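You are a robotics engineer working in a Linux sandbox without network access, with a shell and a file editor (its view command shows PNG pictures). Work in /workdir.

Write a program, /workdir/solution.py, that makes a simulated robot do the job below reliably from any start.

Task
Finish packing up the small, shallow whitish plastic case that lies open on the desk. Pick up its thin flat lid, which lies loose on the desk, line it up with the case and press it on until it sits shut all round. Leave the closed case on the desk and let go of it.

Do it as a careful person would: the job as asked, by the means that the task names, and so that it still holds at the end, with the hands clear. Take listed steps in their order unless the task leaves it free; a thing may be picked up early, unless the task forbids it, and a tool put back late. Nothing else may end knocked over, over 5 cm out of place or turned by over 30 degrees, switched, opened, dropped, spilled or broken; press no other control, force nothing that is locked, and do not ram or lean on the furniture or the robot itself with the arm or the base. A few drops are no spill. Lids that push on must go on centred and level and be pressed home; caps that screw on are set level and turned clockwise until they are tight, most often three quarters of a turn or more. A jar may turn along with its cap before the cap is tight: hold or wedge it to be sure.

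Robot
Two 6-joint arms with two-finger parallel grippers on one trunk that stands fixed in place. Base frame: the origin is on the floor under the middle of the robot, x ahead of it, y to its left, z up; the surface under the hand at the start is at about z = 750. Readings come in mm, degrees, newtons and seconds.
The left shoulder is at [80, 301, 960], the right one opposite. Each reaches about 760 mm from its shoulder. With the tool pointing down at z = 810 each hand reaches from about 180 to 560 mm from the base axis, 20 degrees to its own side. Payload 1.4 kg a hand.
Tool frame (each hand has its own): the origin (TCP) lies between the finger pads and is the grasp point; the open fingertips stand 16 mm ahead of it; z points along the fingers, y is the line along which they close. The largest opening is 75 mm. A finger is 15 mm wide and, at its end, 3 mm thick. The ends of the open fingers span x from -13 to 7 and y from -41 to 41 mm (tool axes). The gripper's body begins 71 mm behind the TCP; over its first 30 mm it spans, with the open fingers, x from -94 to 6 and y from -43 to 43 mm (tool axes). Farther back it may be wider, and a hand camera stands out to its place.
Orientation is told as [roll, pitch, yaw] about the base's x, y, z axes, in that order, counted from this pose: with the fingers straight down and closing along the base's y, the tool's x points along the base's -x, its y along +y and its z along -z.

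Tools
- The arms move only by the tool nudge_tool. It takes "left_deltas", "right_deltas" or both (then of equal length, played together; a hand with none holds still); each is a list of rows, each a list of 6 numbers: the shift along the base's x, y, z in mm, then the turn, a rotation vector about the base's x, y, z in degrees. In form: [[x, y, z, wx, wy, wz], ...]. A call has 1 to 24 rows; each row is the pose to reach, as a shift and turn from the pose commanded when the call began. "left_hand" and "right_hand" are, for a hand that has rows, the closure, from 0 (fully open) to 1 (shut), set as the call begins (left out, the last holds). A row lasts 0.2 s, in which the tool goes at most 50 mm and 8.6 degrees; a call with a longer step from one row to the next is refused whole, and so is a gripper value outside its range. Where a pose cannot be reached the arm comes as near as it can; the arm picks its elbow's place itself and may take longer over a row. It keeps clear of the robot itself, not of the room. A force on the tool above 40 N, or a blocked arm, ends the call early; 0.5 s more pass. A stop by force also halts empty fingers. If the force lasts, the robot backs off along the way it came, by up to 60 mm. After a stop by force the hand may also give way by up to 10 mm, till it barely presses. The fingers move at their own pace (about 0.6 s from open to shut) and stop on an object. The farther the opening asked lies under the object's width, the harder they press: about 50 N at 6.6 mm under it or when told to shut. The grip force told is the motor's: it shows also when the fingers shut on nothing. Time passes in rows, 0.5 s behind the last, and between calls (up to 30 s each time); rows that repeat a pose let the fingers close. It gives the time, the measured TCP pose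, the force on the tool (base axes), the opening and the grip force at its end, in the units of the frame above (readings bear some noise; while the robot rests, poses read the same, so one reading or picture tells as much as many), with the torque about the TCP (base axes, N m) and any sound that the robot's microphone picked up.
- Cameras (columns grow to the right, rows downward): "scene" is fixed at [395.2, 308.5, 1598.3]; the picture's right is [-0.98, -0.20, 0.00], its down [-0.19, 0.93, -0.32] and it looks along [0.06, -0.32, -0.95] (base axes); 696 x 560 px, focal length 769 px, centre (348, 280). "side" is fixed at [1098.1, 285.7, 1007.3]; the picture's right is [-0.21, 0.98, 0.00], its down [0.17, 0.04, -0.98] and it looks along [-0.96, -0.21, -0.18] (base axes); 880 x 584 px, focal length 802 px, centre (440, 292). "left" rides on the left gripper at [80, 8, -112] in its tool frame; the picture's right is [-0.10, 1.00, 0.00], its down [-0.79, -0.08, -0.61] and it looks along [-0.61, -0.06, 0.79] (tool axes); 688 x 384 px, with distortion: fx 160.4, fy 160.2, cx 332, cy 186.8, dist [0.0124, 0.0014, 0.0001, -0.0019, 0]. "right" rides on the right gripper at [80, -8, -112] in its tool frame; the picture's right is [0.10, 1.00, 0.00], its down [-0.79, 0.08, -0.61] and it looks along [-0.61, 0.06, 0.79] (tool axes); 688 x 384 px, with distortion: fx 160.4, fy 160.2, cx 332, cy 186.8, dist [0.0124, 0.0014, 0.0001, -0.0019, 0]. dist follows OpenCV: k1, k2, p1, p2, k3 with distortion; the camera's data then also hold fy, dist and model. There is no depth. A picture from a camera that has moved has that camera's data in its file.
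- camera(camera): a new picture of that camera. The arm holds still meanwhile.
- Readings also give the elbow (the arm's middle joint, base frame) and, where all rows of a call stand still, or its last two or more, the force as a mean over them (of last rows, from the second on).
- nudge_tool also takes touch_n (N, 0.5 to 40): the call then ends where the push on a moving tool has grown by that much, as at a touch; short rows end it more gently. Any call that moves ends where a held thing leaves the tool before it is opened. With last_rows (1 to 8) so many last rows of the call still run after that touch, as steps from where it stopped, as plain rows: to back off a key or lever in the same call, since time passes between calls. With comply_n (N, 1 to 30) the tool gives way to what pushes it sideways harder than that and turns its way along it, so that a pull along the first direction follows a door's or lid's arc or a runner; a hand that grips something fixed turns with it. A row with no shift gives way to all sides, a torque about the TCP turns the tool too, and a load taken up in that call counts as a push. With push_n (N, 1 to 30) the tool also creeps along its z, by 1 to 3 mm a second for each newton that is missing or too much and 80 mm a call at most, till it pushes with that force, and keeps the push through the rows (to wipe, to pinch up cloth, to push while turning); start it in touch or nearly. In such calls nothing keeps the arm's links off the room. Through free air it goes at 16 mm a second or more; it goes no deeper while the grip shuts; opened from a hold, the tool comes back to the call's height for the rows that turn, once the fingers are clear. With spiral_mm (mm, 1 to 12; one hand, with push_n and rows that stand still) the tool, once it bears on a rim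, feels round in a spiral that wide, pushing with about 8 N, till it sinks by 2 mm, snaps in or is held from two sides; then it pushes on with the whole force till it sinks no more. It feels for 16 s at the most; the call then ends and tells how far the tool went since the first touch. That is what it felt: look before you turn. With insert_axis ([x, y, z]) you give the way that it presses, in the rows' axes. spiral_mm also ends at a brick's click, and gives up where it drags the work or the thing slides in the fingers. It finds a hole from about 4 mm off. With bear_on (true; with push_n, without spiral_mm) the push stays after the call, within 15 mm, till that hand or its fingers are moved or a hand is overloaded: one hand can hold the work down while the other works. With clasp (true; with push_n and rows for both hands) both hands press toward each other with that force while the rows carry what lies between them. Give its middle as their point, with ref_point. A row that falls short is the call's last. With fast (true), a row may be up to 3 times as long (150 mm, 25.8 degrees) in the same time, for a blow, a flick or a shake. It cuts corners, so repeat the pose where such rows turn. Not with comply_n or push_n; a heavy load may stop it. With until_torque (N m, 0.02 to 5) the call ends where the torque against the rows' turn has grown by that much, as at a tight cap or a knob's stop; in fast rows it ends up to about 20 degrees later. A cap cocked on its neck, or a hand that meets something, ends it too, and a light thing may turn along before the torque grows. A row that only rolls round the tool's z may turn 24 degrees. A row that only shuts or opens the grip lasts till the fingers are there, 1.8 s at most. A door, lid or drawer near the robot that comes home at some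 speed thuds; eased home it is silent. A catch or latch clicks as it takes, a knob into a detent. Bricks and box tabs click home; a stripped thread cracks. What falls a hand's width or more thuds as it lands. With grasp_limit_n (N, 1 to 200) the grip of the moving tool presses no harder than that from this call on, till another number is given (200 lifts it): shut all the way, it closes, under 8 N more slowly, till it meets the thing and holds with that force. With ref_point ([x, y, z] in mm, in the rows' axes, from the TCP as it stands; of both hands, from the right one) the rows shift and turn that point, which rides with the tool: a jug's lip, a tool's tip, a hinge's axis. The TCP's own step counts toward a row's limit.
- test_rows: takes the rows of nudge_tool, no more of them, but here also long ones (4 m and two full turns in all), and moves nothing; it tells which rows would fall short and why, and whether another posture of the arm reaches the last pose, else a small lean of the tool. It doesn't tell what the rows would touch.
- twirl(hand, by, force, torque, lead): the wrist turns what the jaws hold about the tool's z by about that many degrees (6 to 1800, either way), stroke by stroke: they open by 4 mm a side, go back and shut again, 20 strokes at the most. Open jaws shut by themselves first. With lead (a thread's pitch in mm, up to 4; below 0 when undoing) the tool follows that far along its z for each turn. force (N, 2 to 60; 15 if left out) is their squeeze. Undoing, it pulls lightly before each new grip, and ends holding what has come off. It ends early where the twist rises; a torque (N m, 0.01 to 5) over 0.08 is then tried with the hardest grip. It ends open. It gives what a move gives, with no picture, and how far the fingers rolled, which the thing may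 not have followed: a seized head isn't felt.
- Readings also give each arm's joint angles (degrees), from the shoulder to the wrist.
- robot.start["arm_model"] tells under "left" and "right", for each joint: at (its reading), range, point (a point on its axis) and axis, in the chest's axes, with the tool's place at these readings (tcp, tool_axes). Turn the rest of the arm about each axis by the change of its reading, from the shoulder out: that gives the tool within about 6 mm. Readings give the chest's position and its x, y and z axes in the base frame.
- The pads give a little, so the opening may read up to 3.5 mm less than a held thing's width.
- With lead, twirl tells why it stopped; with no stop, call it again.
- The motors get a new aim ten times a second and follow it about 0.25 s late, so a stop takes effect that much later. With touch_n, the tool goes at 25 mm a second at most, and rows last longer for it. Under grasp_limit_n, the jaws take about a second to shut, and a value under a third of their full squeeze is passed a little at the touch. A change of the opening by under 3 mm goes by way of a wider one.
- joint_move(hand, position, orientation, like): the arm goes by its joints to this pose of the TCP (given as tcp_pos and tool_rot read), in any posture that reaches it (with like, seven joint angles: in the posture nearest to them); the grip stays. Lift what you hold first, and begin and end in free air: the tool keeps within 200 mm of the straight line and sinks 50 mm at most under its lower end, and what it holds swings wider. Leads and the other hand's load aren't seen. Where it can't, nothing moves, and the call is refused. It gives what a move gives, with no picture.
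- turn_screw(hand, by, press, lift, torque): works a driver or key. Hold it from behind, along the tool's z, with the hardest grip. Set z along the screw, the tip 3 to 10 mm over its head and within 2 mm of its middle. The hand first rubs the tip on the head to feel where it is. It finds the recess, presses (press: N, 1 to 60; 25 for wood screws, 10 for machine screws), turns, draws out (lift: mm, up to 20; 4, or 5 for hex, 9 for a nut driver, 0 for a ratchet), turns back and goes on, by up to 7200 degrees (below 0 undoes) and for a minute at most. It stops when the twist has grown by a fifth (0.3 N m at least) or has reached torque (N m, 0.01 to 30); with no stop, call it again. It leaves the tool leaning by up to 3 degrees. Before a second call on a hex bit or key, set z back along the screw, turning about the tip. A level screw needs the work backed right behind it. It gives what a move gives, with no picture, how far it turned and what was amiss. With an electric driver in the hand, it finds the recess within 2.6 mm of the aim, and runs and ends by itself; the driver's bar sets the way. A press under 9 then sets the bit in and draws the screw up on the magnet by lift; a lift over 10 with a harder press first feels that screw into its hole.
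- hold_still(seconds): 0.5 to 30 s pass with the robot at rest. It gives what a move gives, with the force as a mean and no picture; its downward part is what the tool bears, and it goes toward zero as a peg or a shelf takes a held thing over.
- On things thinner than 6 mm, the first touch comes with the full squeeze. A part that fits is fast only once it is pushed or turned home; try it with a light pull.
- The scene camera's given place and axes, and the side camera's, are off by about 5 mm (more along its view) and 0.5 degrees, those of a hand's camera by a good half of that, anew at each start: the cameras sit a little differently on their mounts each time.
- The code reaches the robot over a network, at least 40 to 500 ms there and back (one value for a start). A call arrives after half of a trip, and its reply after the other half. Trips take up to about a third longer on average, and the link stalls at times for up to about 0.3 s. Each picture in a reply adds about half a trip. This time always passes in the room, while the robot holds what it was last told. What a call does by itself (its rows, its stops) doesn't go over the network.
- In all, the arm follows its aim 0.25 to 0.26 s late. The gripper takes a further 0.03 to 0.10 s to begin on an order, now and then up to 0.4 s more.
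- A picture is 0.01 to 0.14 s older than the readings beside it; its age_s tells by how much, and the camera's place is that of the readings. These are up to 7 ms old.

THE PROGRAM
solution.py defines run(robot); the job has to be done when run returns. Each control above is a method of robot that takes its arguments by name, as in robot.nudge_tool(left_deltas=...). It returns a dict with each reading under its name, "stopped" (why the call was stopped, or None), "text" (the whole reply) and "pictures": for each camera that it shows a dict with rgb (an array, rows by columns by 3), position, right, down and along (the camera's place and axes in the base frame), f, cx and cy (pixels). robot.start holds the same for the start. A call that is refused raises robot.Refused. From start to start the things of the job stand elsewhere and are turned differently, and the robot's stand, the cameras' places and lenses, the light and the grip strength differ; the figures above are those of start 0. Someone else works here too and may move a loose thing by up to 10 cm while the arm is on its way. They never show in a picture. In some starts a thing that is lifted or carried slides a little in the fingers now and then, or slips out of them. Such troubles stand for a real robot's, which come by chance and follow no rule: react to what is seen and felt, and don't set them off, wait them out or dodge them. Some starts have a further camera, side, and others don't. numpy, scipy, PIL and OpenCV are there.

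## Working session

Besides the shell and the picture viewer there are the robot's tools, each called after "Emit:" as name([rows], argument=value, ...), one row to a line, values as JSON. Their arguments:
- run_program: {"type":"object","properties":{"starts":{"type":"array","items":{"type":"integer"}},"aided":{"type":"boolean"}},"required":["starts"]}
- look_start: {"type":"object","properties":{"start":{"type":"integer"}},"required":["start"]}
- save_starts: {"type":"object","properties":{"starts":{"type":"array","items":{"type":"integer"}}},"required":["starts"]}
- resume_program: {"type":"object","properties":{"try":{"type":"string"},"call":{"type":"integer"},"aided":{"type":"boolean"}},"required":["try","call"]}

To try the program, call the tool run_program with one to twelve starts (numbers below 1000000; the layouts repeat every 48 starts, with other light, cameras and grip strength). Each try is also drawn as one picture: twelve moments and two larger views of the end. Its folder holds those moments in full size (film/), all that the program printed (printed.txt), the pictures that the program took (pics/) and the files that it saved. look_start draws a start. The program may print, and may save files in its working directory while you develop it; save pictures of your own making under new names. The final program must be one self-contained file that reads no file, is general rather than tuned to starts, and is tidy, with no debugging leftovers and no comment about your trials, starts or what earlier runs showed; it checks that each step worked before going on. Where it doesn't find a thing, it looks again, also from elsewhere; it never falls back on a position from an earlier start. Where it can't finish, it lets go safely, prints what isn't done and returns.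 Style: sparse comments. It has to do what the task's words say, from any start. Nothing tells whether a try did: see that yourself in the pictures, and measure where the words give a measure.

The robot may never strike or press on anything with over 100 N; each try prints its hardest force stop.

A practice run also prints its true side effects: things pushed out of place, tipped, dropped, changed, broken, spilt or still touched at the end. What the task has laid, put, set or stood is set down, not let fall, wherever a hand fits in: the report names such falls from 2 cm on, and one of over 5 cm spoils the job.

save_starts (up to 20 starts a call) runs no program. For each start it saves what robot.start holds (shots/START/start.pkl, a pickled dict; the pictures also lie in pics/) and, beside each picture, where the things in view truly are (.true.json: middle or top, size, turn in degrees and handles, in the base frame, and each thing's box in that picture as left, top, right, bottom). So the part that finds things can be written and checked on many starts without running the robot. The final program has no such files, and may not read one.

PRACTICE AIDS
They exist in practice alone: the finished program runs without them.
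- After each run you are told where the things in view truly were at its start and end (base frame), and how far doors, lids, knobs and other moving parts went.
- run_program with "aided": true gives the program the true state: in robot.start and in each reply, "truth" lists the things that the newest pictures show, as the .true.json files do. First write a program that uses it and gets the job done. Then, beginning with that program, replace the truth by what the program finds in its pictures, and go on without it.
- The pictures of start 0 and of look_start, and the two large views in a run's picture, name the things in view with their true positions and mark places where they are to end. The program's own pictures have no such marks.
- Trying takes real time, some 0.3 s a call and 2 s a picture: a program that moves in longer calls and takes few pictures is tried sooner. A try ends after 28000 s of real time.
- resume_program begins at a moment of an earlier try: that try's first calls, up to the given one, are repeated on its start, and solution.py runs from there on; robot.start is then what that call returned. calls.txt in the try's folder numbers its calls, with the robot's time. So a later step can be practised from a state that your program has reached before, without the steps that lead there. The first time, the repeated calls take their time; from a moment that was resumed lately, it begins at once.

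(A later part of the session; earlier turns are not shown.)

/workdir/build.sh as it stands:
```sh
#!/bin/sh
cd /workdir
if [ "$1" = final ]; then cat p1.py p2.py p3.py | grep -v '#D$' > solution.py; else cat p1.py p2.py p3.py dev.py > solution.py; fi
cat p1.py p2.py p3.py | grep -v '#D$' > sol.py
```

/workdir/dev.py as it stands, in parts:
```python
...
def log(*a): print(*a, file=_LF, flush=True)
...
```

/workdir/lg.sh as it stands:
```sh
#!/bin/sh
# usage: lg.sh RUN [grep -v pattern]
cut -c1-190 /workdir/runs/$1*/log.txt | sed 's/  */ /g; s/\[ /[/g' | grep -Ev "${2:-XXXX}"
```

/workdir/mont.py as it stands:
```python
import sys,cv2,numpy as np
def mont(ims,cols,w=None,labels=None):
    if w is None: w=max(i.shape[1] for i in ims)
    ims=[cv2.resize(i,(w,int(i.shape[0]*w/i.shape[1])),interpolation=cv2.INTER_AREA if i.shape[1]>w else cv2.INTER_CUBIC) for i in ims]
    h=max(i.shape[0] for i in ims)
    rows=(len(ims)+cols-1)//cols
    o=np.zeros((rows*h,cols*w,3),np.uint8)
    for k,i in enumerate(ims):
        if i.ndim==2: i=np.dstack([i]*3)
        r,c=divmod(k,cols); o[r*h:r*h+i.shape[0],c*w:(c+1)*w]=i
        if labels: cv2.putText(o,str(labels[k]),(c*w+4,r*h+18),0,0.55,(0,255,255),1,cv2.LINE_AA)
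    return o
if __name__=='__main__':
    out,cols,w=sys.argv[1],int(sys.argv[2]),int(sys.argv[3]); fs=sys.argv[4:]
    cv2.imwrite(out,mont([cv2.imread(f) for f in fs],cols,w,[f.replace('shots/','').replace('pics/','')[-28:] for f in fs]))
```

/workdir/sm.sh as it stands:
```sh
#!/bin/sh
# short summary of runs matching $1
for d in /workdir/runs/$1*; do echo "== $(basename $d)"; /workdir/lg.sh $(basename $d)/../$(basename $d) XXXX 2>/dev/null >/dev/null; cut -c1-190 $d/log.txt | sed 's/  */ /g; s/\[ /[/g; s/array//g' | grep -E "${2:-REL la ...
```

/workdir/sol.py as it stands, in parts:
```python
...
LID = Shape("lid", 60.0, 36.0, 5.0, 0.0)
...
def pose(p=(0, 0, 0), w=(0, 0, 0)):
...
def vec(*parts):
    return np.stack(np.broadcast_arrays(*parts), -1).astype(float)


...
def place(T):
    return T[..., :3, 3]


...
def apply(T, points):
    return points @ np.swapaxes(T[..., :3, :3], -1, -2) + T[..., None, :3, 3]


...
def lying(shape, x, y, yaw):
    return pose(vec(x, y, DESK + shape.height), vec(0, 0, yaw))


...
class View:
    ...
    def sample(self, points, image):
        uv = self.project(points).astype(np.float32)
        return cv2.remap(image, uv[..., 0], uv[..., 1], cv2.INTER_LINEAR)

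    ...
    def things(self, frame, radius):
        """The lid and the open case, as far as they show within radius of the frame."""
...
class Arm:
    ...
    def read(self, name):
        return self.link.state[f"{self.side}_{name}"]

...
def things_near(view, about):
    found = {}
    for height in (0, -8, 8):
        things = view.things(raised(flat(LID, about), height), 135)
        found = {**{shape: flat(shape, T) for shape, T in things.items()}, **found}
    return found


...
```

```bash
cd /workdir && sed -n 420,580p p3.py; cat dev.py; cat e17.py; cat sv.py end.py
```

```text
        arm = self.load.grip.arm
        y = arm.read("opening") / 2
        fingers = [vec([0, 0, 0, 0, -30], [y, y + 4, y + 22, y, y], [2, 2, -55, -55, -20]) * [1, s, 1] for s in (1, -1)]
        return [apply(arm.hand @ held, corners(LID))] + [apply(arm.hand, finger) for finger in fingers]

    def lead_in(self, held, case, side, ahead):
        """Brings the lid level onto the rim, from one side and looking on the way.

        Returns the lid's pose in the hand, the case's pose, and whether the lid was set down."""
        grip = self.load.grip
        arm = grip.arm

        def hand_for(aside, gap, outward=0):
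            lid = facing(case, grip.quarter) @ pose([ahead, side * aside, LID.height + gap])
            return arm.outward(facing(lid, -grip.quarter) @ np.linalg.inv(held), outward)

        clear, before = thickness(CASE, grip) + 24, case
        for aside in (clear, clear + 30, -clear - 15, None):
            if aside is None:
                raise Setback("the case is not where it was")
            outward = next((d for d in (0, -10, -20) if arm.reaches(hand_for(aside * 1.1, 26, d), 8)), None)
            if outward is not None:
                self.convey(hand_for(aside * 1.1, 26, outward), hand_for(aside, 26, outward))
                view = arm.view()
                held = self.lid_in_hand(view, held)
                seen = self.locate(arm, view, CASE, case)
                if seen is not None:
                    case, side = seen, side * np.sign(aside)
                    break
        if not arm.reaches(hand_for(0, 0), 4):
            raise Setback("the case is out of reach for this grip on the lid")
        if apart(case, before) > 15:
            return held, case, False
        spread = [1.5, 1] if grip.quarter % 2 else [1, 1.5]
        for aside, gap, outward, least in ((20, 18, 6, 0.45), (3, 12, 7, 0.25)):
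            self.carry(hand_for(aside, gap, outward), pace=8)
            view = arm.view()
            held = self.lid_in_hand(view, held, firm=True)
            seen, quality = view.fit(CASE, case, [*spread, 0.3, 0.3, 0.3, 0.7], covers=self.covers(held),
                                     reaches=(4, 2, 1))
            log("  case q", round(quality, 2), between(case, seen))  #D
            if quality < least:
                return held, case, False
            if quality > 0.45:
                case = seen
            dbg_rel(self, "hover", facing(case, grip.quarter), facing(arm.hand @ held, grip.quarter))  #D
        arm.guide(hand_for(0, 4), pace=4)
        dbg_rel(self, "low", facing(case, grip.quarter), facing(arm.hand @ held, grip.quarter), True)  #D
        arm.guide(hand_for(0, -4), pace=4, push=2)
        dbg_rel(self, "land", facing(case, grip.quarter), facing(arm.hand @ held, grip.quarter), True)  #D
        return held, case, True

    def press(self, arm):
        touching = arm.reading
        for force in (8, 14, 20):
            arm.push_down(touching, force)
            if self.link.snapped:
                break
        log("SNAP", self.link.snapped, force)  #D
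        arm.push_down(touching, 2)

    def close(self, case):
        _, origin, grip, held = self.load
        arm = grip.arm
        sides = np.array([1, -1])
        spots = facing(case, grip.quarter) @ pose(vec(0, sides * (thickness(CASE, grip) + 24), 0))
        room = self.desk.distance(place(spots), self.desk.things, False)
        side = sides[np.argmax(np.minimum(room, 45) - 0.1 * apart(spots, origin))]
        ahead = 0.0
        for _ in range(10):
            held, case, landed = self.lead_in(held, case, side, ahead)
            if landed:
                gap = place(arm.hand @ held)[2] - place(case)[2] - LID.height
                self.press(arm)
                dbg_rel(self, "after", facing(case, grip.quarter), facing(arm.hand @ held, grip.quarter), True)  #D
                if self.link.snapped:
                    return self.release()
                ahead = np.clip(-0.75 * (gap + 1.8), -2, 2)
                log("  ahead", round(ahead, 1))  #D
            self.carry(raised(arm.hand, max(0, place(case)[2] + 30 - place(arm.hand @ held)[2])), pace=8)
        raise Setback("the lid did not snap in")

    def bring(self, shape, users, margin, slack):
        """Moves a thing to where one of the users' grips can work with it. Tells whether there was a way."""
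        thing = self.desk.things[shape]
        carry_grips = grips(self.arms, self.desk, shape, thing, CARRY_TILTS, margin)
        if not carry_grips:
            log("drag", shape.name)  #D
            self.drag(shape, *best_drag(self.arms, self.desk, shape))
            return True
        anchors = [thing, self.origins[LID], self.origins[shape]]
        plan = best_move(self.desk, shape, leanest(carry_grips, 1), users, anchors, slack)
        if plan:
            log("relocate", shape.name, plan[0].arm.side, np.array(plan[0][1:]), place(plan[1]), heading(plan[1]))  #D
            self.set_down(self.pick(shape, thing, *plan))
            self.moves += 1
        return bool(plan)

    def step(self, view, things):
        """Closes the case if one arm reaches both parts well; else moves one of them to that end."""
        if self.last_lid and (len(things) < 2 or apart(*things.values()) < 50) and self.untangle(things):
            return
        if len(things) < 2:
            things = self.search(things)
        if len(things) < 2:
            raise Setback("the lid or the case is not in sight")
        desk = self.desk = DeskMap(view, things)
        lid, case = things[LID], things[CASE]
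        self.origins = {**things, **self.origins}
        near = apart(case, self.origins[LID]) < FARTHEST_CARRY + 18
        for margin, slack in ((self.margin, 0), (10, 16)):
            lid_grips = grips(self.arms, desk, LID, lid, LID_TILTS, margin)
            cost, grip = direct_grip(desk, lid_grips, case, margin)
            handy = near and cost < 30 + 18 * self.moves
            if not handy and self.bring(CASE, leanest(lid_grips, 3), margin, slack):
                return
            if grip and (near or slack):
                log("direct", grip.arm.side, np.array(grip[1:]), round(cost))  #D
                return self.close(self.pick(LID, lid, grip, handier(case, grip)))
        usual = [(tilt + 15 * quarter, Grip(arm, quarter, tilt, 0))
                 for arm in self.arms for quarter in (0, 1) for tilt in (10, 17, 24)]
        seating = [(cost, grip) for cost, grip in usual if near and direct_grip(desk, [(0, grip)], case, 20)[1]]
        for shape, users in ((LID, seating), (CASE, usual), (LID, usual)):
            if users and any(self.bring(shape, users, 10, slack) for slack in (0, 16)):
                return
        raise Setback("there is no place to work at")

    def put_back(self):
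        """Lays what the hand still holds where it was, and opens the hand."""
        if self.load is None:
            return
        _, origin, grip, _ = self.load
        try:
            self.check_grip()
            self.carry(raised(grip.arm.hand, max(0, DESK + 30 - place(grip.arm.hand)[2])), pace=8)
            self.set_down(origin)
        except Setback:
            if self.load:
                self.release()


def run(robot):
    job = Job(robot)
    for rounds_left in range(14, -1, -1):
        try:
            job.put_back()
            view, things = job.survey()
            if job.link.snapped and CASE not in things:
                print("The case is shut.")
                return
            job.link.snapped = False
            if rounds_left:
                job.step(view, things)
        except Setback as setback:
            print(f"Setback: {setback}.")
            log("SETBACK", setback)  #D
            job.margin = min(job.margin + 5, 30)
    print("Not done: the lid is not pressed onto the case.")


import pickle as _pk
np.set_printoptions(precision=1, suppress=True, linewidth=200)
_LF = open("log.txt", "w"); _PICS = []
def log(*a): print(*a, file=_LF, flush=True)
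def dbg_call(name, arguments, state):
    if name == "camera":
        _PICS.append((len(_PICS), arguments["camera"], {k: v for k, v in state.items() if k != "text"})); log(f"   [pic {len(_PICS)-1} {arguments['camera']} t{state['time']}]")
    extra = [l for l in state["text"].split("\n") if name != "camera" and (not l.startswith(("left_", "right_", "time", "chest", "stops so")) and "allow a turn" not in l)]
    if extra: log("   !!", extra)
_MOV = []
def dbg_arm(a):
    _MOV.append((a.side, a.link.state['time'], a.inverse(a.command)[0], a.inverse(a.reading)[0], a.read('joint angles')))
    log(f"   {a.side[0]} t{a.link.state['time']}", place(a.hand), "lag", between(a.command, a.reading), "Fz", a.read("force")[2], "op", a.read("opening"))
def dbg_rel(job, tag, case, lid, look=False):
    rel = np.linalg.inv(case) @ lid; s = ""
    if "truth" in job.link.robot.start:
        if look: job.load.grip.arm.view()
        t = {x["name"]: x for x in job.link.state.get("truth", [])}
        l, c = t.get("plastic case lid"), t.get("small plastic case")
        if l and c: s = f"TRUE {case[:3,:3].T @ (np.array(l['centre']) - c['centre']) - UP * 8.5} yaw {wrap(l['yaw'] - c['yaw'], 180):.0f} tilt {l['tilt']} case {np.array(c['centre'], int)}"
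    log("  REL", tag, place(rel) - UP * 5, turn(rel), s)
def dbg_side(job):
    cam = "side" if "side" in job.link.robot.start["pictures"] else "scene"
    job.link.call("camera", camera=cam)
    log("  TRUTH", [(x["centre"], x["yaw"], x["tilt"]) for x in job.link.state.get("truth", []) if "case" in x["name"]])
_run = run
def run(robot):
    try: _run(robot)
    finally: _pk.dump(_PICS, open("pics.pkl", "wb")); _pk.dump(_MOV, open("mov.pkl", "wb"))


class Stop(Exception): pass
_Job = Job
class Job(_Job):
    def drag(self, shape, arm, shift):
        poke = poker(arm)
        thing = self.hover(arm, shape, self.desk.things[shape], poke, [25, 45, 70], 0)
        floor = raised(poke(thing), shape.wall - shape.height)
        height = arm.touch_down(floor)
        log("  down", between(floor, arm.hand), "tilt", slope(floor @ FINGERS_DOWN))
        dbg_side(self)
        start = arm.hand
        for f in (0.01, 0.25, 0.5, 0.75, 1):
            arm.guide(pose(place(shift) * f) @ start, pace=5, push=3)
            dbg_side(self)
        arm.guide(raised(arm.hand, 40))
        dbg_side(self)
        raise Stop

_run0 = run
def run(robot):
    try: _run0(robot)
    except Stop: pass
# sv.py RUN [n]: side crops round the case
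import pickle,cv2,numpy as np,glob,sys
from mont import mont
from sol import *
ims=[];lab=[];N=int(sys.argv[2]) if len(sys.argv)>2 else 7
for d in sorted(glob.glob(f'runs/{sys.argv[1]}*')):
    P=pickle.load(open(d+'/pics.pkl','rb'));n=0
    for i,cam,st in P:
        t={x['name']:x for x in st.get('truth',[])}
        if cam=='side' and n<N and 'small plastic case' in t:
            p=st['pictures'][cam];u,v=View(p).project(np.array(t['small plastic case']['centre'])).astype(int);R=70
            im=cv2.copyMakeBorder(p['rgb'],R,R,R,R,0)[v-10:v+2*R-10,u:u+2*R,::-1]
            ims.append(im);lab.append(f'{d[-3:]}:{i}');n+=1
cv2.imwrite('v/c.png',mont(ims,N,1500//N,lab))
import pickle,glob,sys
for d in sorted(glob.glob(f'runs/{sys.argv[1]}*')):
    P=pickle.load(open(d+'/pics.pkl','rb'))
    t={x['name']:x for x in P[-1][2].get('truth',[])}
    print(d,P[-1][1],[(t[k]['centre'],t[k]['yaw'],t[k]['tilt']) for k in('small plastic case','plastic case lid') if k in t])
```

```bash
cd /workdir && ./sm.sh 032 'down|TRUTH'; ./sm.sh 031 'down|TRUTH' | cut -c1-150; cat t3.py
```

```text
== 032_start29
 down [4.2 -1. 4.4 -0.6 -1.3 -0.3] tilt 59.99999999999999
 TRUTH [([738.0, 57.0, 756.0], -106.0, 0), ([509.0, -14.0, 752.0], -135.0, 0)]
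 TRUTH [([738.0, 57.0, 756.0], -106.0, 0), ([509.0, -14.0, 752.0], -135.0, 0)]
 TRUTH [([723.0, 62.0, 762.0], -106.0, 23), ([509.0, -14.0, 752.0], -135.0, 0)]
 TRUTH [([706.0, 67.0, 766.0], -105.0, 42), ([509.0, -14.0, 752.0], -135.0, 0)]
 TRUTH [([686.0, 74.0, 767.0], -107.0, 90), ([509.0, -14.0, 752.0], -135.0, 0)]
 TRUTH [([684.0, 74.0, 767.0], -107.0, 90), ([509.0, -14.0, 752.0], -135.0, 0)]
 TRUTH [([684.0, 74.0, 767.0], -107.0, 90), ([509.0, -14.0, 752.0], -135.0, 0)]
== 032_start34
 down [3.8 -2.8 4.5 -0.3 -1.2 -0. ] tilt 59.999999999999986
 TRUTH [([717.0, 36.0, 756.0], -141.0, 0), ([509.0, -14.0, 752.0], -135.0, 0)]
 TRUTH [([717.0, 36.0, 756.0], -141.0, 0), ([509.0, -14.0, 752.0], -135.0, 0)]
 TRUTH [([706.0, 41.0, 761.0], -141.0, 15), ([509.0, -14.0, 752.0], -135.0, 0)]
 TRUTH [([690.0, 46.0, 762.0], -142.0, 20), ([509.0, -14.0, 752.0], -135.0, 0)]
 TRUTH [([674.0, 52.0, 763.0], -143.0, 27), ([509.0, -14.0, 752.0], -135.0, 0)]
 TRUTH [([654.0, 69.0, 767.0], -143.0, 90), ([509.0, -14.0, 752.0], -135.0, 0)]
 TRUTH [([666.0, 54.0, 756.0], -142.0, 0), ([509.0, -14.0, 752.0], -135.0, 0)]
== 032_start7
 down [2.3 -0.7 1.3 -0.3 -0.6 0.2] tilt 56.000000000000014
 TRUTH [([719.0, 52.0, 756.0], 66.0, 0)]
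 TRUTH [([718.0, 52.0, 757.0], 67.0, 3)]
 TRUTH [([704.0, 57.0, 758.0], 67.0, 4), ([474.0, -49.0, 752.0], -135.0, 0)]
 TRUTH [([688.0, 62.0, 758.0], 68.0, 5), ([474.0, -49.0, 752.0], -135.0, 0)]
 TRUTH [([668.0, 69.0, 758.0], 69.0, 5), ([474.0, -49.0, 752.0], -135.0, 0)]
 TRUTH [([651.0, 75.0, 758.0], 70.0, 6), ([474.0, -49.0, 752.0], -135.0, 0)]
 TRUTH [([651.0, 75.0, 756.0], 70.0, 0), ([474.0, -49.0, 752.0], -135.0, 0)]
== 031_start29
 down [3.7 -0.8 4. -0.5 -1.1 -0.1] tilt 59.999999999999986
 TRUTH [([736.0, 57.0, 756.0], -106.0, 0), ([509.0, -14.0, 752.0], -135.0, 0)]
 down [1.4 -0.6 0.8 -0.5 -0.5 -0. ] tilt 56.000000000000014
 TRUTH [([719.0, 64.0, 756.0], -104.0, 0), ([509.0, -14.0, 752.0], -135.0, 0)]
 down [1.1 -0.1 0.6 -0.1 -0.6 -0.1] tilt 52.00000000000001
 TRUTH [([707.0, 67.0, 756.0], -104.0, 0), ([509.0, -14.0, 752.0], -135.0, 0)]
 down [3.5 1.8 1.2 -0.3 -0.7 0.5] tilt 49.00000000000002
 TRUTH [([696.0, 71.0, 756.0], -103.0, 0), ([509.0, -14.0, 752.0], -135.0, 0)]
 TRUTH [([696.0, 71.0, 756.0], -103.0, 0), ([509.0, -14.0, 752.0], -135.0, 0)]
 TRUTH [([688.0, 73.0, 756.0], -103.0, 0), ([509.0, -14.0, 752.0], -135.0, 0)]
 TRUTH [([672.0, 79.0, 756.0], -104.0, 0), ([509.0, -14.0, 752.0], -135.0, 0)]
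 TRUTH [([653.0, 85.0, 756.0], -104.0, 0), ([509.0, -14.0, 752.0], -135.0, 0)]
 TRUTH [([634.0, 92.0, 757.0], -105.0, 1), ([509.0, -14.0, 752.0], -135.0, 0)]
 down [-0.1 1. -11.8 -0.2 -0.2 -0. ] tilt 30.0
 down [-0.7 -0.8 -12.1 -0.2 -0.1 -0.1] tilt 27.0
 down [0.7 -1.2 -4.2 -0.6 -0.1 -0.1] tilt 24.0
== 031_start34
 down [3.7 -1.3 4.7 -0.1 -1. -0. ] tilt 59.999999999999986
 TRUTH [([716.0, 36.0, 756.0], -141.0, 0), ([509.0, -14.0, 752.0], -135.0, 0)]
 down [3.7 -2.9 2.4 -0.4 -1.1 -0.1] tilt 56.000000000000014
 TRUTH [([695.0, 42.0, 756.0], -142.0, 0), ([509.0, -14.0, 752.0], -135.0, 0)]
 down [4.4 -4.1 3.5 -0.4 -1.3 -0.3] tilt 52.000000000000014
 TRUTH [([681.0, 47.0, 756.0], -144.0, 0), ([509.0, -14.0, 752.0], -135.0, 0)]
 TRUTH [([681.0, 47.0, 756.0], -144.0, 0), ([509.0, -14.0, 752.0], -135.0, 0)]
 TRUTH [([677.0, 48.0, 756.0], -143.0, 0), ([509.0, -14.0, 752.0], -135.0, 0)]
 TRUTH [([661.0, 55.0, 756.0], -143.0, 0), ([509.0, -14.0, 752.0], -135.0, 0)]
 TRUTH [([644.0, 61.0, 756.0], -144.0, 0), ([509.0, -14.0, 752.0], -135.0, 0)]
 TRUTH [([626.0, 68.0, 757.0], -144.0, 1), ([509.0, -14.0, 752.0], -135.0, 0)]
 down [0.7 -0. -9. -0.1 -0.1 0.4] tilt 36.0
 down [0.1 0.2 -0.4 -0.1 0.2 0. ] tilt 20.0
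== 031_start7
 down [2.7 -2.4 1.6 -0.5 -0.8 -0.2] tilt 56.00000000000002
 TRUTH [([720.0, 52.0, 756.0], 66.0, 0)]
 down [2.5 -1.2 0.2 -0.1 -0.7 -0.2] tilt 52.00000000000001
 TRUTH [([712.0, 54.0, 756.0], 67.0, 0)]
 down [0.9 0.5 -1.8 -0.1 -0.1 0.1] tilt 52.000000000000014
 TRUTH [([704.0, 57.0, 756.0], 68.0, 0)]
 down [1. 0.7 -1. -0. -0.2 0.1] tilt 49.00000000000002
 TRUTH [([696.0, 60.0, 756.0], 69.0, 0), ([474.0, -49.0, 752.0], -135.0, 0)]
 down [1. 1.4 -2.8 -0. 0.1 0.3] tilt 49.00000000000002
 TRUTH [([687.0, 63.0, 756.0], 68.0, 0), ([474.0, -49.0, 752.0], -135.0, 0)]
 down [3.1 -0.7 -1.4 -0.3 -0.9 0. ] tilt 44.000000000000014
 TRUTH [([683.0, 64.0, 756.0], 67.0, 0), ([474.0, -49.0, 752.0], -135.0, 0)]
 TRUTH [([681.0, 65.0, 756.0], 67.0, 0), ([474.0, -49.0, 752.0], -135.0, 0)]
 TRUTH [([673.0, 68.0, 756.0], 67.0, 0), ([474.0, -49.0, 752.0], -135.0, 0)]
 TRUTH [([660.0, 73.0, 756.0], 67.0, 0), ([474.0, -49.0, 752.0], -135.0, 0)]
 TRUTH [([641.0, 80.0, 757.0], 66.0, 2), ([474.0, -49.0, 752.0], -135.0, 0)]
 TRUTH [([624.0, 87.0, 757.0], 67.0, 4), ([474.0, -49.0, 752.0], -135.0, 0)]
 down [0.9 0.4 -14.7 -0.1 -0.1 -0.2] tilt 24.0
 down [0.6 -0.8 -6.5 -0.2 0.2 -0.1] tilt 18.0
import pickle,json,sys,time,types
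import sol
from sol import *
np.set_printoptions(precision=0,suppress=True,linewidth=200)
for s in eval(sys.argv[1]):
    d=pickle.load(open(f'shots/{s}/start.pkl','rb'));v=View(d['pictures']['scene'])
    job=Job(types.SimpleNamespace(start=d));t0=time.time()
    things=v.things(lying(LID,560,50,0),330)
    if len(things)<2: print(s,'missing');continue
    desk=DeskMap(v,dict(things));o=[f'{s} {place(things[LID])[:2]}{place(things[CASE])[:2]}'];cur={}
    def mk(view,th):
        import copy
        n=copy.copy(desk);n.bare=desk.bare.copy();n.things=th
        for sh,T in desk.things.items():
            n.bare|=(np.abs(apply(np.linalg.inv(T),n.cells)[...,:2])<[44,32]).all(-1)&desk.desk
        return n
    sol.DeskMap=mk
    def g(grip): return f'{grip.arm.side[0]}{"wl"[grip.quarter%2]}{grip.tilt:.0f}'
    def pick(shape,thing,grip,goal): cur.update(shape=shape,grip=grip,thing=thing);return goal
    def set_down(goal): things[cur['shape']]=goal;o.append(f"{cur['shape'].name} {g(cur['grip'])}>{place(goal)[:2]} t{wrap(heading(goal)-heading(cur['thing'])):.0f} a{cur['grip'].arm.askew(holding(goal,cur['grip'])):.0f}")
    def drag(shape,arm,shift):
        things[shape]=pose(place(shift)*0.62)@things[shape];o.append(f'drag {arm.side[0]} {place(shift)[:2]}')
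    def close(case): grip=cur['grip'];cur['done']=1;o.append(f"CLOSE {g(grip)} a{min(grip.arm.askew(holding(T,grip)) for T in (case,facing(case,2))):.0f}")
    job.pick,job.set_down,job.drag,job.close=pick,set_down,drag,close
    try:
        for _ in range(6):
            job.step(v,things)
            if 'done' in cur:break
    except Setback as e:o.append(str(e))
    print(' | '.join(o),f'{time.time()-t0:.0f}s',flush=True)
```

```bash
cd /workdir && ./lg.sh 030_start7 ' lag ' | cut -c1-130 | sed -n 1,75p; cat vw.py vp.py
```

```text
 [pic 0 scene t5.6]
survey {'lid': array([478. , -43.3, 755. , 45. ]), 'case': array([723.5, 57.6, 762. , 65. ])}
drag case
 [pic 1 left t18.6]
 sight case rough 0.98 q 1.0 [720.2 47.7 776.3] [-2.7 -2.2 66.5]
 off [-8.4 -11.3 -61.6 -1.2 -2.2 -0.9] level 2
 [pic 2 left t21.8]
 sight case rough 0.98 q 1.0 [716. 48.1 764.1] [-0.2 -0.3 66.3]
 off [1.4 -1.8 -32.4 -0.5 -1.5 0.1] level 1
 [pic 3 left t24.7]
 sight case rough 0.94 q 1.0 [714.7 48.5 760.4] [0.1 0.2 65.8]
 off [1.8 -1.4 -20.3 0. -0.3 -0. ] level 0
 down [2.7 -0.9 0.6 -0.3 -0.7 0. ]
 [pic 4 side t29.1]
 TRUTH [([720.0, 52.0, 756.0], 66.0, 0)]
 [pic 5 side t34.2]
 TRUTH [([671.0, 69.0, 767.0], 68.0, 90), ([474.0, -49.0, 752.0], -135.0, 0)]
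 [pic 6 scene t43.8]
survey {'lid': array([478. , -43.3, 755. , 45. ])}
 [pic 7 left t51.3]
 [pic 8 left t58.7]
 [pic 9 left t64.6]
 [pic 10 left t70.4]
 [pic 11 left t76.2]
 [pic 12 left t82.2]
 [pic 13 right t92.4]
 [pic 14 right t98.2]
search {'case': array([725.7, -271.9, 762. , 47. ]), 'lid': array([478. , -43.3, 755. , 45. ])}
drag case
 [pic 15 right t111.4]
 sight case rough 0.86 q 0.78 [739.4 -252.3 753.2] [2.6 1.7 47.2]
 sight case rough 0.89 q 0.79 [739.3 -252.3 753.3] [2.7 1.8 47.2]
 off [17.1 18.5 -84.3 -21.8 -1.5 19.8] level 2
 [pic 16 right t117.1]
 sight case rough 0.88 q 0.86 [758.6 -249.1 750.7] [2.9 -4.4 51.3]
 sight case rough 0.89 q 0.86 [758.6 -249.1 750.7] [2.9 -4.4 51.3]
 off [9.9 -0.3 -83.6 4.3 -2.7 -0.1] level 2
 [pic 17 right t122.4]
 sight case rough 0.82 q 0.85 [741.5 -259.3 778.3] [-2.9 2. 49.8]
 sight case rough 0.88 q 0.85 [741.5 -259.3 778.3] [-2.9 2. 49.8]
 off [-9.7 -3.1 -24.9 -3.2 -0.2 -0.2] level 1
 [pic 18 right t126.9]
 sight case rough 0.85 q 0.89 [743.8 -253.8 759.2] [-1.1 -1.3 51.1]
 sight case rough 0.87 q 0.89 [743.8 -253.8 759.2] [-1.1 -1.3 51.1]
 off [3. 6.2 -29.6 -0.3 -1.5 0.5] level 0
 [pic 19 right t131.7]
 sight case rough 0.84 q 0.77 [732.4 -281.7 776.4] [2.3 1.7 50.1]
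 sight case rough 0.88 q 0.77 [732.4 -281.7 776.4] [2.3 1.7 50.1]
 off [-9.3 -28.9 -15.3 1. 2.8 -2.4] level 0
 [pic 20 right t137.7]
 sight case rough 0.86 q 0.7 [689.6 -287.7 778. ] [-1.1 2.1 47.4]
 sight case rough 0.91 q 0.7 [721.2 -293. 769.1] [-2.8 0.5 48.4]
 off [-9.4 -9.5 -15. -2.7 -1.1 -0.7] level 0
 [pic 21 right t142.4]
 sight case rough 0.9 q 0.74 [702.1 -303.7 774.2] [0.6 -0.7 48.2]
 sight case rough 0.9 q 0.79 [722.8 -292.8 762.1] [-1.8 -1.6 47.8]
 off [1.9 0.7 -22.1 -0.9 -2.5 -0.1] level 0
 down [2.3 0.3 -0.3 0.1 -0.6 -0.2]
 [pic 22 side t148.6]
 TRUTH [([671.0, 69.0, 767.0], 68.0, 90)]
 !! ['heard: click']
 [pic 23 side t153.6]
 TRUTH [([671.0, 69.0, 767.0], 68.0, 90)]
 [pic 24 scene t162.6]
survey {'lid': array([478. , -43.3, 755. , 45. ])}
 [pic 25 left t170.0]
 [pic 26 left t177.1]
 [pic 27 left t182.8]
 [pic 28 left t188.7]
 [pic 29 left t194.6]
 [pic 30 left t200.7]
 [pic 31 right t211.2]
 [pic 32 right t217.2]
search {'case': array([720.7, -271.2, 762. , 50. ]), 'lid': array([478. , -43.3, 755. , 45. ])}
drag case
import pickle,sys,cv2,numpy as np
from mont import mont
from vis0 import View
run=sys.argv[1]; L=pickle.load(open(f'runs/{run}/log.pkl','rb'))
idx=eval(sys.argv[2]) if len(sys.argv)>2 else range(len(L))
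cols=int(sys.argv[3]) if len(sys.argv)>3 else 4
ims=[];lab=[]
for i in idx:
    tag,cam,p,R,o=L[i]; v=View(o['pictures'][cam]); P=p+R@[5,0,16]; u=v.proj(P)
    r=int(v.f[0]*60/((P-v.c)@v.R[:,2]))
    c=cv2.getRectSubPix(np.ascontiguousarray(v.rgb[...,::-1]),(2*r,2*r),tuple(map(float,u.round()+.5)))
    ims.append(np.clip(c*1.3,0,255).astype(np.uint8));lab.append(f'{i} {tag}')
cv2.imwrite('v/c.png',mont(ims,cols,int(sys.argv[4]) if len(sys.argv)>4 else 400,lab))
import pickle,sys,cv2,glob,numpy as np
from mont import mont
P=pickle.load(open(glob.glob(f'runs/{sys.argv[1]}*/pics.pkl')[0],'rb'))
idx=eval(sys.argv[2]);cols=int(sys.argv[3]);w=int(sys.argv[4]);r=int(sys.argv[5]) if len(sys.argv)>5 else 110
ims=[]
for i in idx:
    _,cam,st=P[i];im=st['pictures'][cam]['rgb'][...,::-1]
    if cam in('left','right'): im=im[max(0,170-r):170+int(r*.7),332-r:332+r]
    ims.append(np.clip(im*1.0,0,255).astype(np.uint8))
cv2.imwrite('v/c.png',mont(ims,cols,w,list(idx)))
```

```bash
cd /workdir && python3 - <<'E'
import pickle,cv2,numpy as np
P=pickle.load(open('runs/030_start7/pics.pkl','rb'))
a=P[6][2]['pictures']['scene']['rgb'][...,::-1]
b=P[14][2]['pictures']['right']['rgb'][...,::-1]
c=P[15][2]['pictures']['right']['rgb'][...,::-1]
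im=np.zeros((768,1384,3),np.uint8);im[:560,:696]=a;im[:384,696:]=b;im[384:,696:]=c
cv2.imwrite('v/c.png',im)
E
```

```text
(no output)
```

View /workdir/v/c.png

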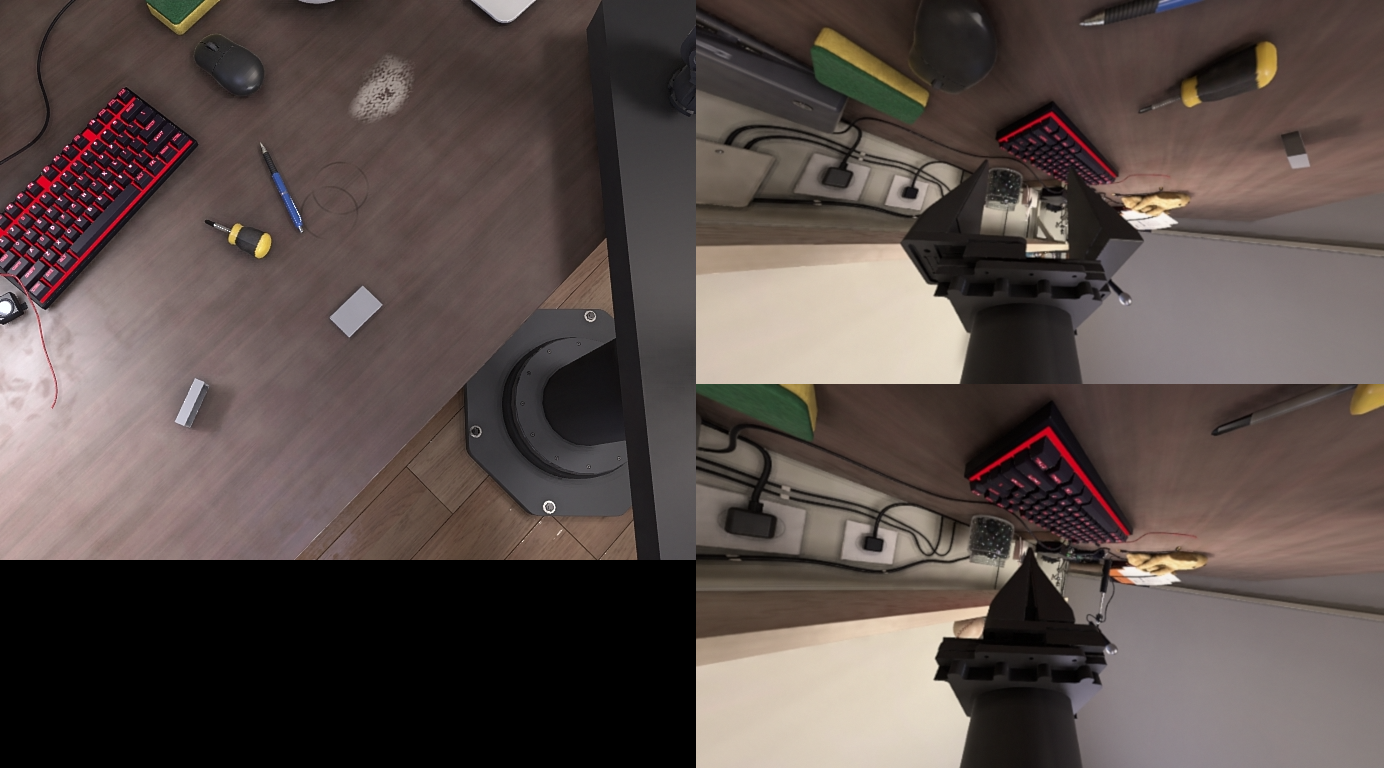

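```bash
cd /workdir && cat t13.py t12.py; cat mkdata.py; ls runs | wc -l
```

```text
# offline: first-look sightings under perturbed calibration
import pickle,glob,sys,types,time,re,importlib,numpy as np
M=importlib.import_module(sys.argv[1])
from sol import pose,place,turn,View,lying,LID,CASE,between,heading,wrap,slope
np.set_printoptions(precision=1,suppress=True,linewidth=200)
import os
if not os.path.exists('looks.pkl'):
    D=[]
    for d in sorted(glob.glob('runs/02[3-9]*')):
        try:P=pickle.load(open(d+'/pics.pkl','rb'))
        except Exception: continue
        L=open(d+'/log.txt').read().split('\n');n=0
        for k,l in enumerate(L[:-2]):
            m=re.match(r'\s+\[pic (\d+) (left|right)',l);m2=re.match(r'\s+sight (lid|case) ',L[k+1])
            if m and m2 and 'level 2' in L[k+2] and n<2:
                i,cam,st=P[int(m.group(1))];t={x['name']:x for x in st.get('truth',[])}
                name='plastic case lid' if m2.group(1)=='lid' else 'small plastic case'
                if name in t and t[name]['tilt']<3:
                    st=dict(st);st['pictures']={cam:st['pictures'][cam]};D.append((d[5:]+':'+m.group(1),cam,st,m2.group(1),t[name]));n+=1
    pickle.dump(D,open('looks.pkl','wb'))
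D=pickle.load(open('looks.pkl','rb'))
rng=np.random.default_rng(0);bad=none=n=0;t0=time.time()
lo,hi=eval(sys.argv[2])
for tag,cam,st,nm,t in D[lo:hi]:
    shape=LID if nm=='lid' else CASE
    res=[]
    for k in range(3):
        w=rng.normal(0,3,3)*(k>0)*[1,1,.6];p=rng.normal(0,3,3)*(k>0)
        link=types.SimpleNamespace(state=st);arm=M.Arm(link,cam)
        wrist=arm.reading@pose([0,0,-200]);C=pose(place(wrist)+p,w)@pose(-place(wrist))
        fake=C@arm.reading
        class A(M.Arm):
            reading=fake
        arm.__class__=A
        v=M.View(st['pictures'][cam],C)
        guess=lying(shape,*(np.array(t['centre'][:2])+rng.normal(0,4,2)*(k>0)),t['yaw'])
        job=types.SimpleNamespace()
        T=M.Job.locate(job,arm,v,M.LID if nm=='lid' else M.CASE,guess)
        res.append(None if T is None else np.linalg.inv(arm.hand)@T)
    e=[]
    for r in res[1:]:
        n+=1
        if r is None or res[0] is None: none+=1;e.append('none')
        else:
            x=between(res[0],r);x=(np.linalg.norm(x[:3]),np.linalg.norm(x[3:]))
            if x[0]>4 or x[1]>3: bad+=1;e.append(np.array(x))
    if e: print(tag,nm,e,flush=True)
print(len(D),'n',n,'none',none,'bad',bad,'t',round(time.time()-t0))
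import pickle,sys
from sol import *
for name,p,t in pickle.load(open('scenes.pkl','rb')):
    if not name.startswith(tuple(sys.argv[1:])): continue
    th=View(p).things(lying(LID,560,50,0),330);o=[]
    for sh,n in((LID,'plastic case lid'),(CASE,'small plastic case')):
        if n in t and sh not in th: o.append('miss '+sh.name)
        if n in t and sh in th and np.hypot(*(place(th[sh])-t[n]['centre'])[:2])>22:o.append('wrong '+sh.name)
    if o: print(name,o,[s.name for s in th],[(x['centre'],x.get('tilt')) for x in t.values()])
import pickle,glob,json,numpy as np
D=[]
for s in range(38):
    d=pickle.load(open(f'shots/{s}/start.pkl','rb'));f=glob.glob(f'shots/{s}/pics/*scene*.true.json')[0];t=json.load(open(f))
    t=t if isinstance(t,list) else t.get('things',t)
    D.append((f'shot{s}',d['pictures']['scene'],{x['name']:x for x in t if 'case' in x['name']}))
for d in sorted(glob.glob('runs/02[1-9]*')+glob.glob('runs/0[3-9]*')):
    try:P=pickle.load(open(d+'/pics.pkl','rb'))
    except Exception: continue
    seen=set()
    for i,cam,st in P:
        if cam=='scene' and 'truth' in st and st['left_tcp_pos'][1]>400 and st['right_tcp_pos'][1]<-400:
            t={x['name']:x for x in st['truth'] if 'case' in x['name']};k=str([x['centre'] for x in t.values()])
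            if k not in seen: seen.add(k);D.append((f'{d[5:]}:{i}',st['pictures']['scene'],t))
pickle.dump(D,open('scenes.pkl','wb'));print(len(D))
103
```

```bash
cd /workdir && nproc && ./build.sh dev && python3 mkdata.py && cat > t14.py <<'E'
# colour statistics of true and false finds
import pickle,glob,re,numpy as np
from multiprocessing import Pool
from sol import *
cv2.setNumThreads(1)
def stats(v,T):
    x,y=np.meshgrid(np.arange(-26.,27),np.arange(-14.,15))
    p=v.sample(apply(T,vec(x,y,0)),v.rgb)
    a=np.radians(np.arange(0,360,5))[None];ring=v.sample(apply(T,vec(60*np.cos(a),60*np.sin(a),-8)),v.white)
    w=v.sample(apply(T,vec(x,y,0)),v.white)
    return np.percentile(p.min(-1)/(p.max(-1)+1),15),np.median(w),np.median(w)/(np.median(ring)+1)
def work(d):
    out=[]
    try:P=pickle.load(open(d+'/pics.pkl','rb'))
    except Exception: return out
    L=open(d+'/log.txt').read().split('\n');n=0;last={}
    idx=[]
    for k,l in enumerate(L[:-2]):
        m=re.match(r'\s+\[pic (\d+) (left|right)',l)
        if m and ('level 2' in L[k+2] or not re.match(r'\s+(sight|held|REL)',L[k+1])): idx.append(int(m.group(1)))
    for i,cam,st in P:
        t={x['name']:x for x in st.get('truth',[]) if 'case' in x['name']};last.update(t)
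        if i in idx[:14] and last:
            v=View(st['pictures'][cam]);about=pose(st[cam+'_tcp_pos'])
            for sh,T in things_near(v,about).items():
                e=min(np.hypot(*(place(T)-x['centre'])[:2]) for x in last.values())
                out.append((d[5:],i,sh.name,e,*stats(v,T)))
    return out
if __name__=='__main__':
    R=sum(Pool(4).map(work,sorted(glob.glob('runs/02[5-9]*')+glob.glob('runs/030*')),1),[])
    for name,p,t in pickle.load(open('scenes.pkl','rb'))[:60]:
        v=View(p)
        for sh,T in v.things(lying(LID,560,50,0),330).items():
            R.append((name,-1,sh.name,min(np.hypot(*(place(T)-x['centre'])[:2]) for x in t.values()),*stats(v,T)))
    pickle.dump(R,open('t14.pkl','wb'))
E
time python3 t14.py && python3 - <<'E'
import pickle,numpy as np
np.set_printoptions(precision=2,suppress=True)
R=pickle.load(open('/workdir/t14.pkl','rb'))
for sc in(0,1):
  for n in('lid','case'):
    A=np.array([r[4:] for r in R if r[2]==n and r[3]<45 and (r[1]<0)==sc]);print(sc,n,len(A),np.percentile(A,[0,2,10,50,100],axis=0).T)
for r in R:
    if r[3]>=45: print(r[:3],np.array(r[3:]))
E
```

```text
2
351
0 lid 190 [[  0.73   0.89   0.9    0.93   0.97]
 [ 94.13 103.81 118.13 136.48 218.9 ]
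 [  1.61   1.68   1.97   2.27   2.93]]
0 case 124 [[  0.74   0.75   0.84   0.89   0.96]
 [ 54.42  57.09  64.32  87.2  165.25]
 [  0.92   0.96   1.06   1.3    2.7 ]]
1 lid 40 [[  0.86   0.86   0.89   0.93   0.97]
 [122.26 124.85 138.5  163.75 219.61]
 [  2.01   2.05   2.13   2.26   2.54]]
1 case 54 [[  0.83   0.85   0.87   0.91   0.96]
 [ 82.43  99.81 104.67 129.27 184.42]
 [  1.17   1.18   1.22   1.32   1.8 ]]
('030_start7', 14, 'case') [336.45   0.41  34.44   1.05]
('021_start0:0', -1, 'lid') [236.25   0.95 155.51   2.39]
('021_start0:3', -1, 'lid') [198.59   0.95 152.54   2.39]
('021_start0:7', -1, 'lid') [181.64   0.95 152.65   2.38]
('021_start10:0', -1, 'lid') [ 96.57   0.93 169.48   2.23]
('021_start10:4', -1, 'lid') [ 67.27   0.93 165.28   2.27]
('021_start10:56', -1, 'lid') [128.4    0.93 165.     2.27]
('021_start2:0', -1, 'lid') [274.58   0.92 143.26   2.23]
('021_start2:6', -1, 'lid') [196.77   0.92 142.94   2.23]
('021_start3:0', -1, 'lid') [162.2    0.95 197.06   2.09]
('021_start3:4', -1, 'lid') [ 95.94   0.95 191.79   2.09]
('021_start6:0', -1, 'lid') [250.94   0.96 169.     2.36]
('021_start6:3', -1, 'lid') [304.07   0.96 168.84   2.37]
('021_start8:0', -1, 'lid') [148.72   0.92 121.91   2.25]
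('021_start8:3', -1, 'lid') [ 82.2    0.92 121.57   2.29]
('022_start11:0', -1, 'lid') [ 73.79   0.91 188.72   2.1 ]
('023_start11:0', -1, 'lid') [ 73.79   0.91 188.74   2.1 ]
real	5m4.888s
user	7m57.888s
sys	0m9.734s
```

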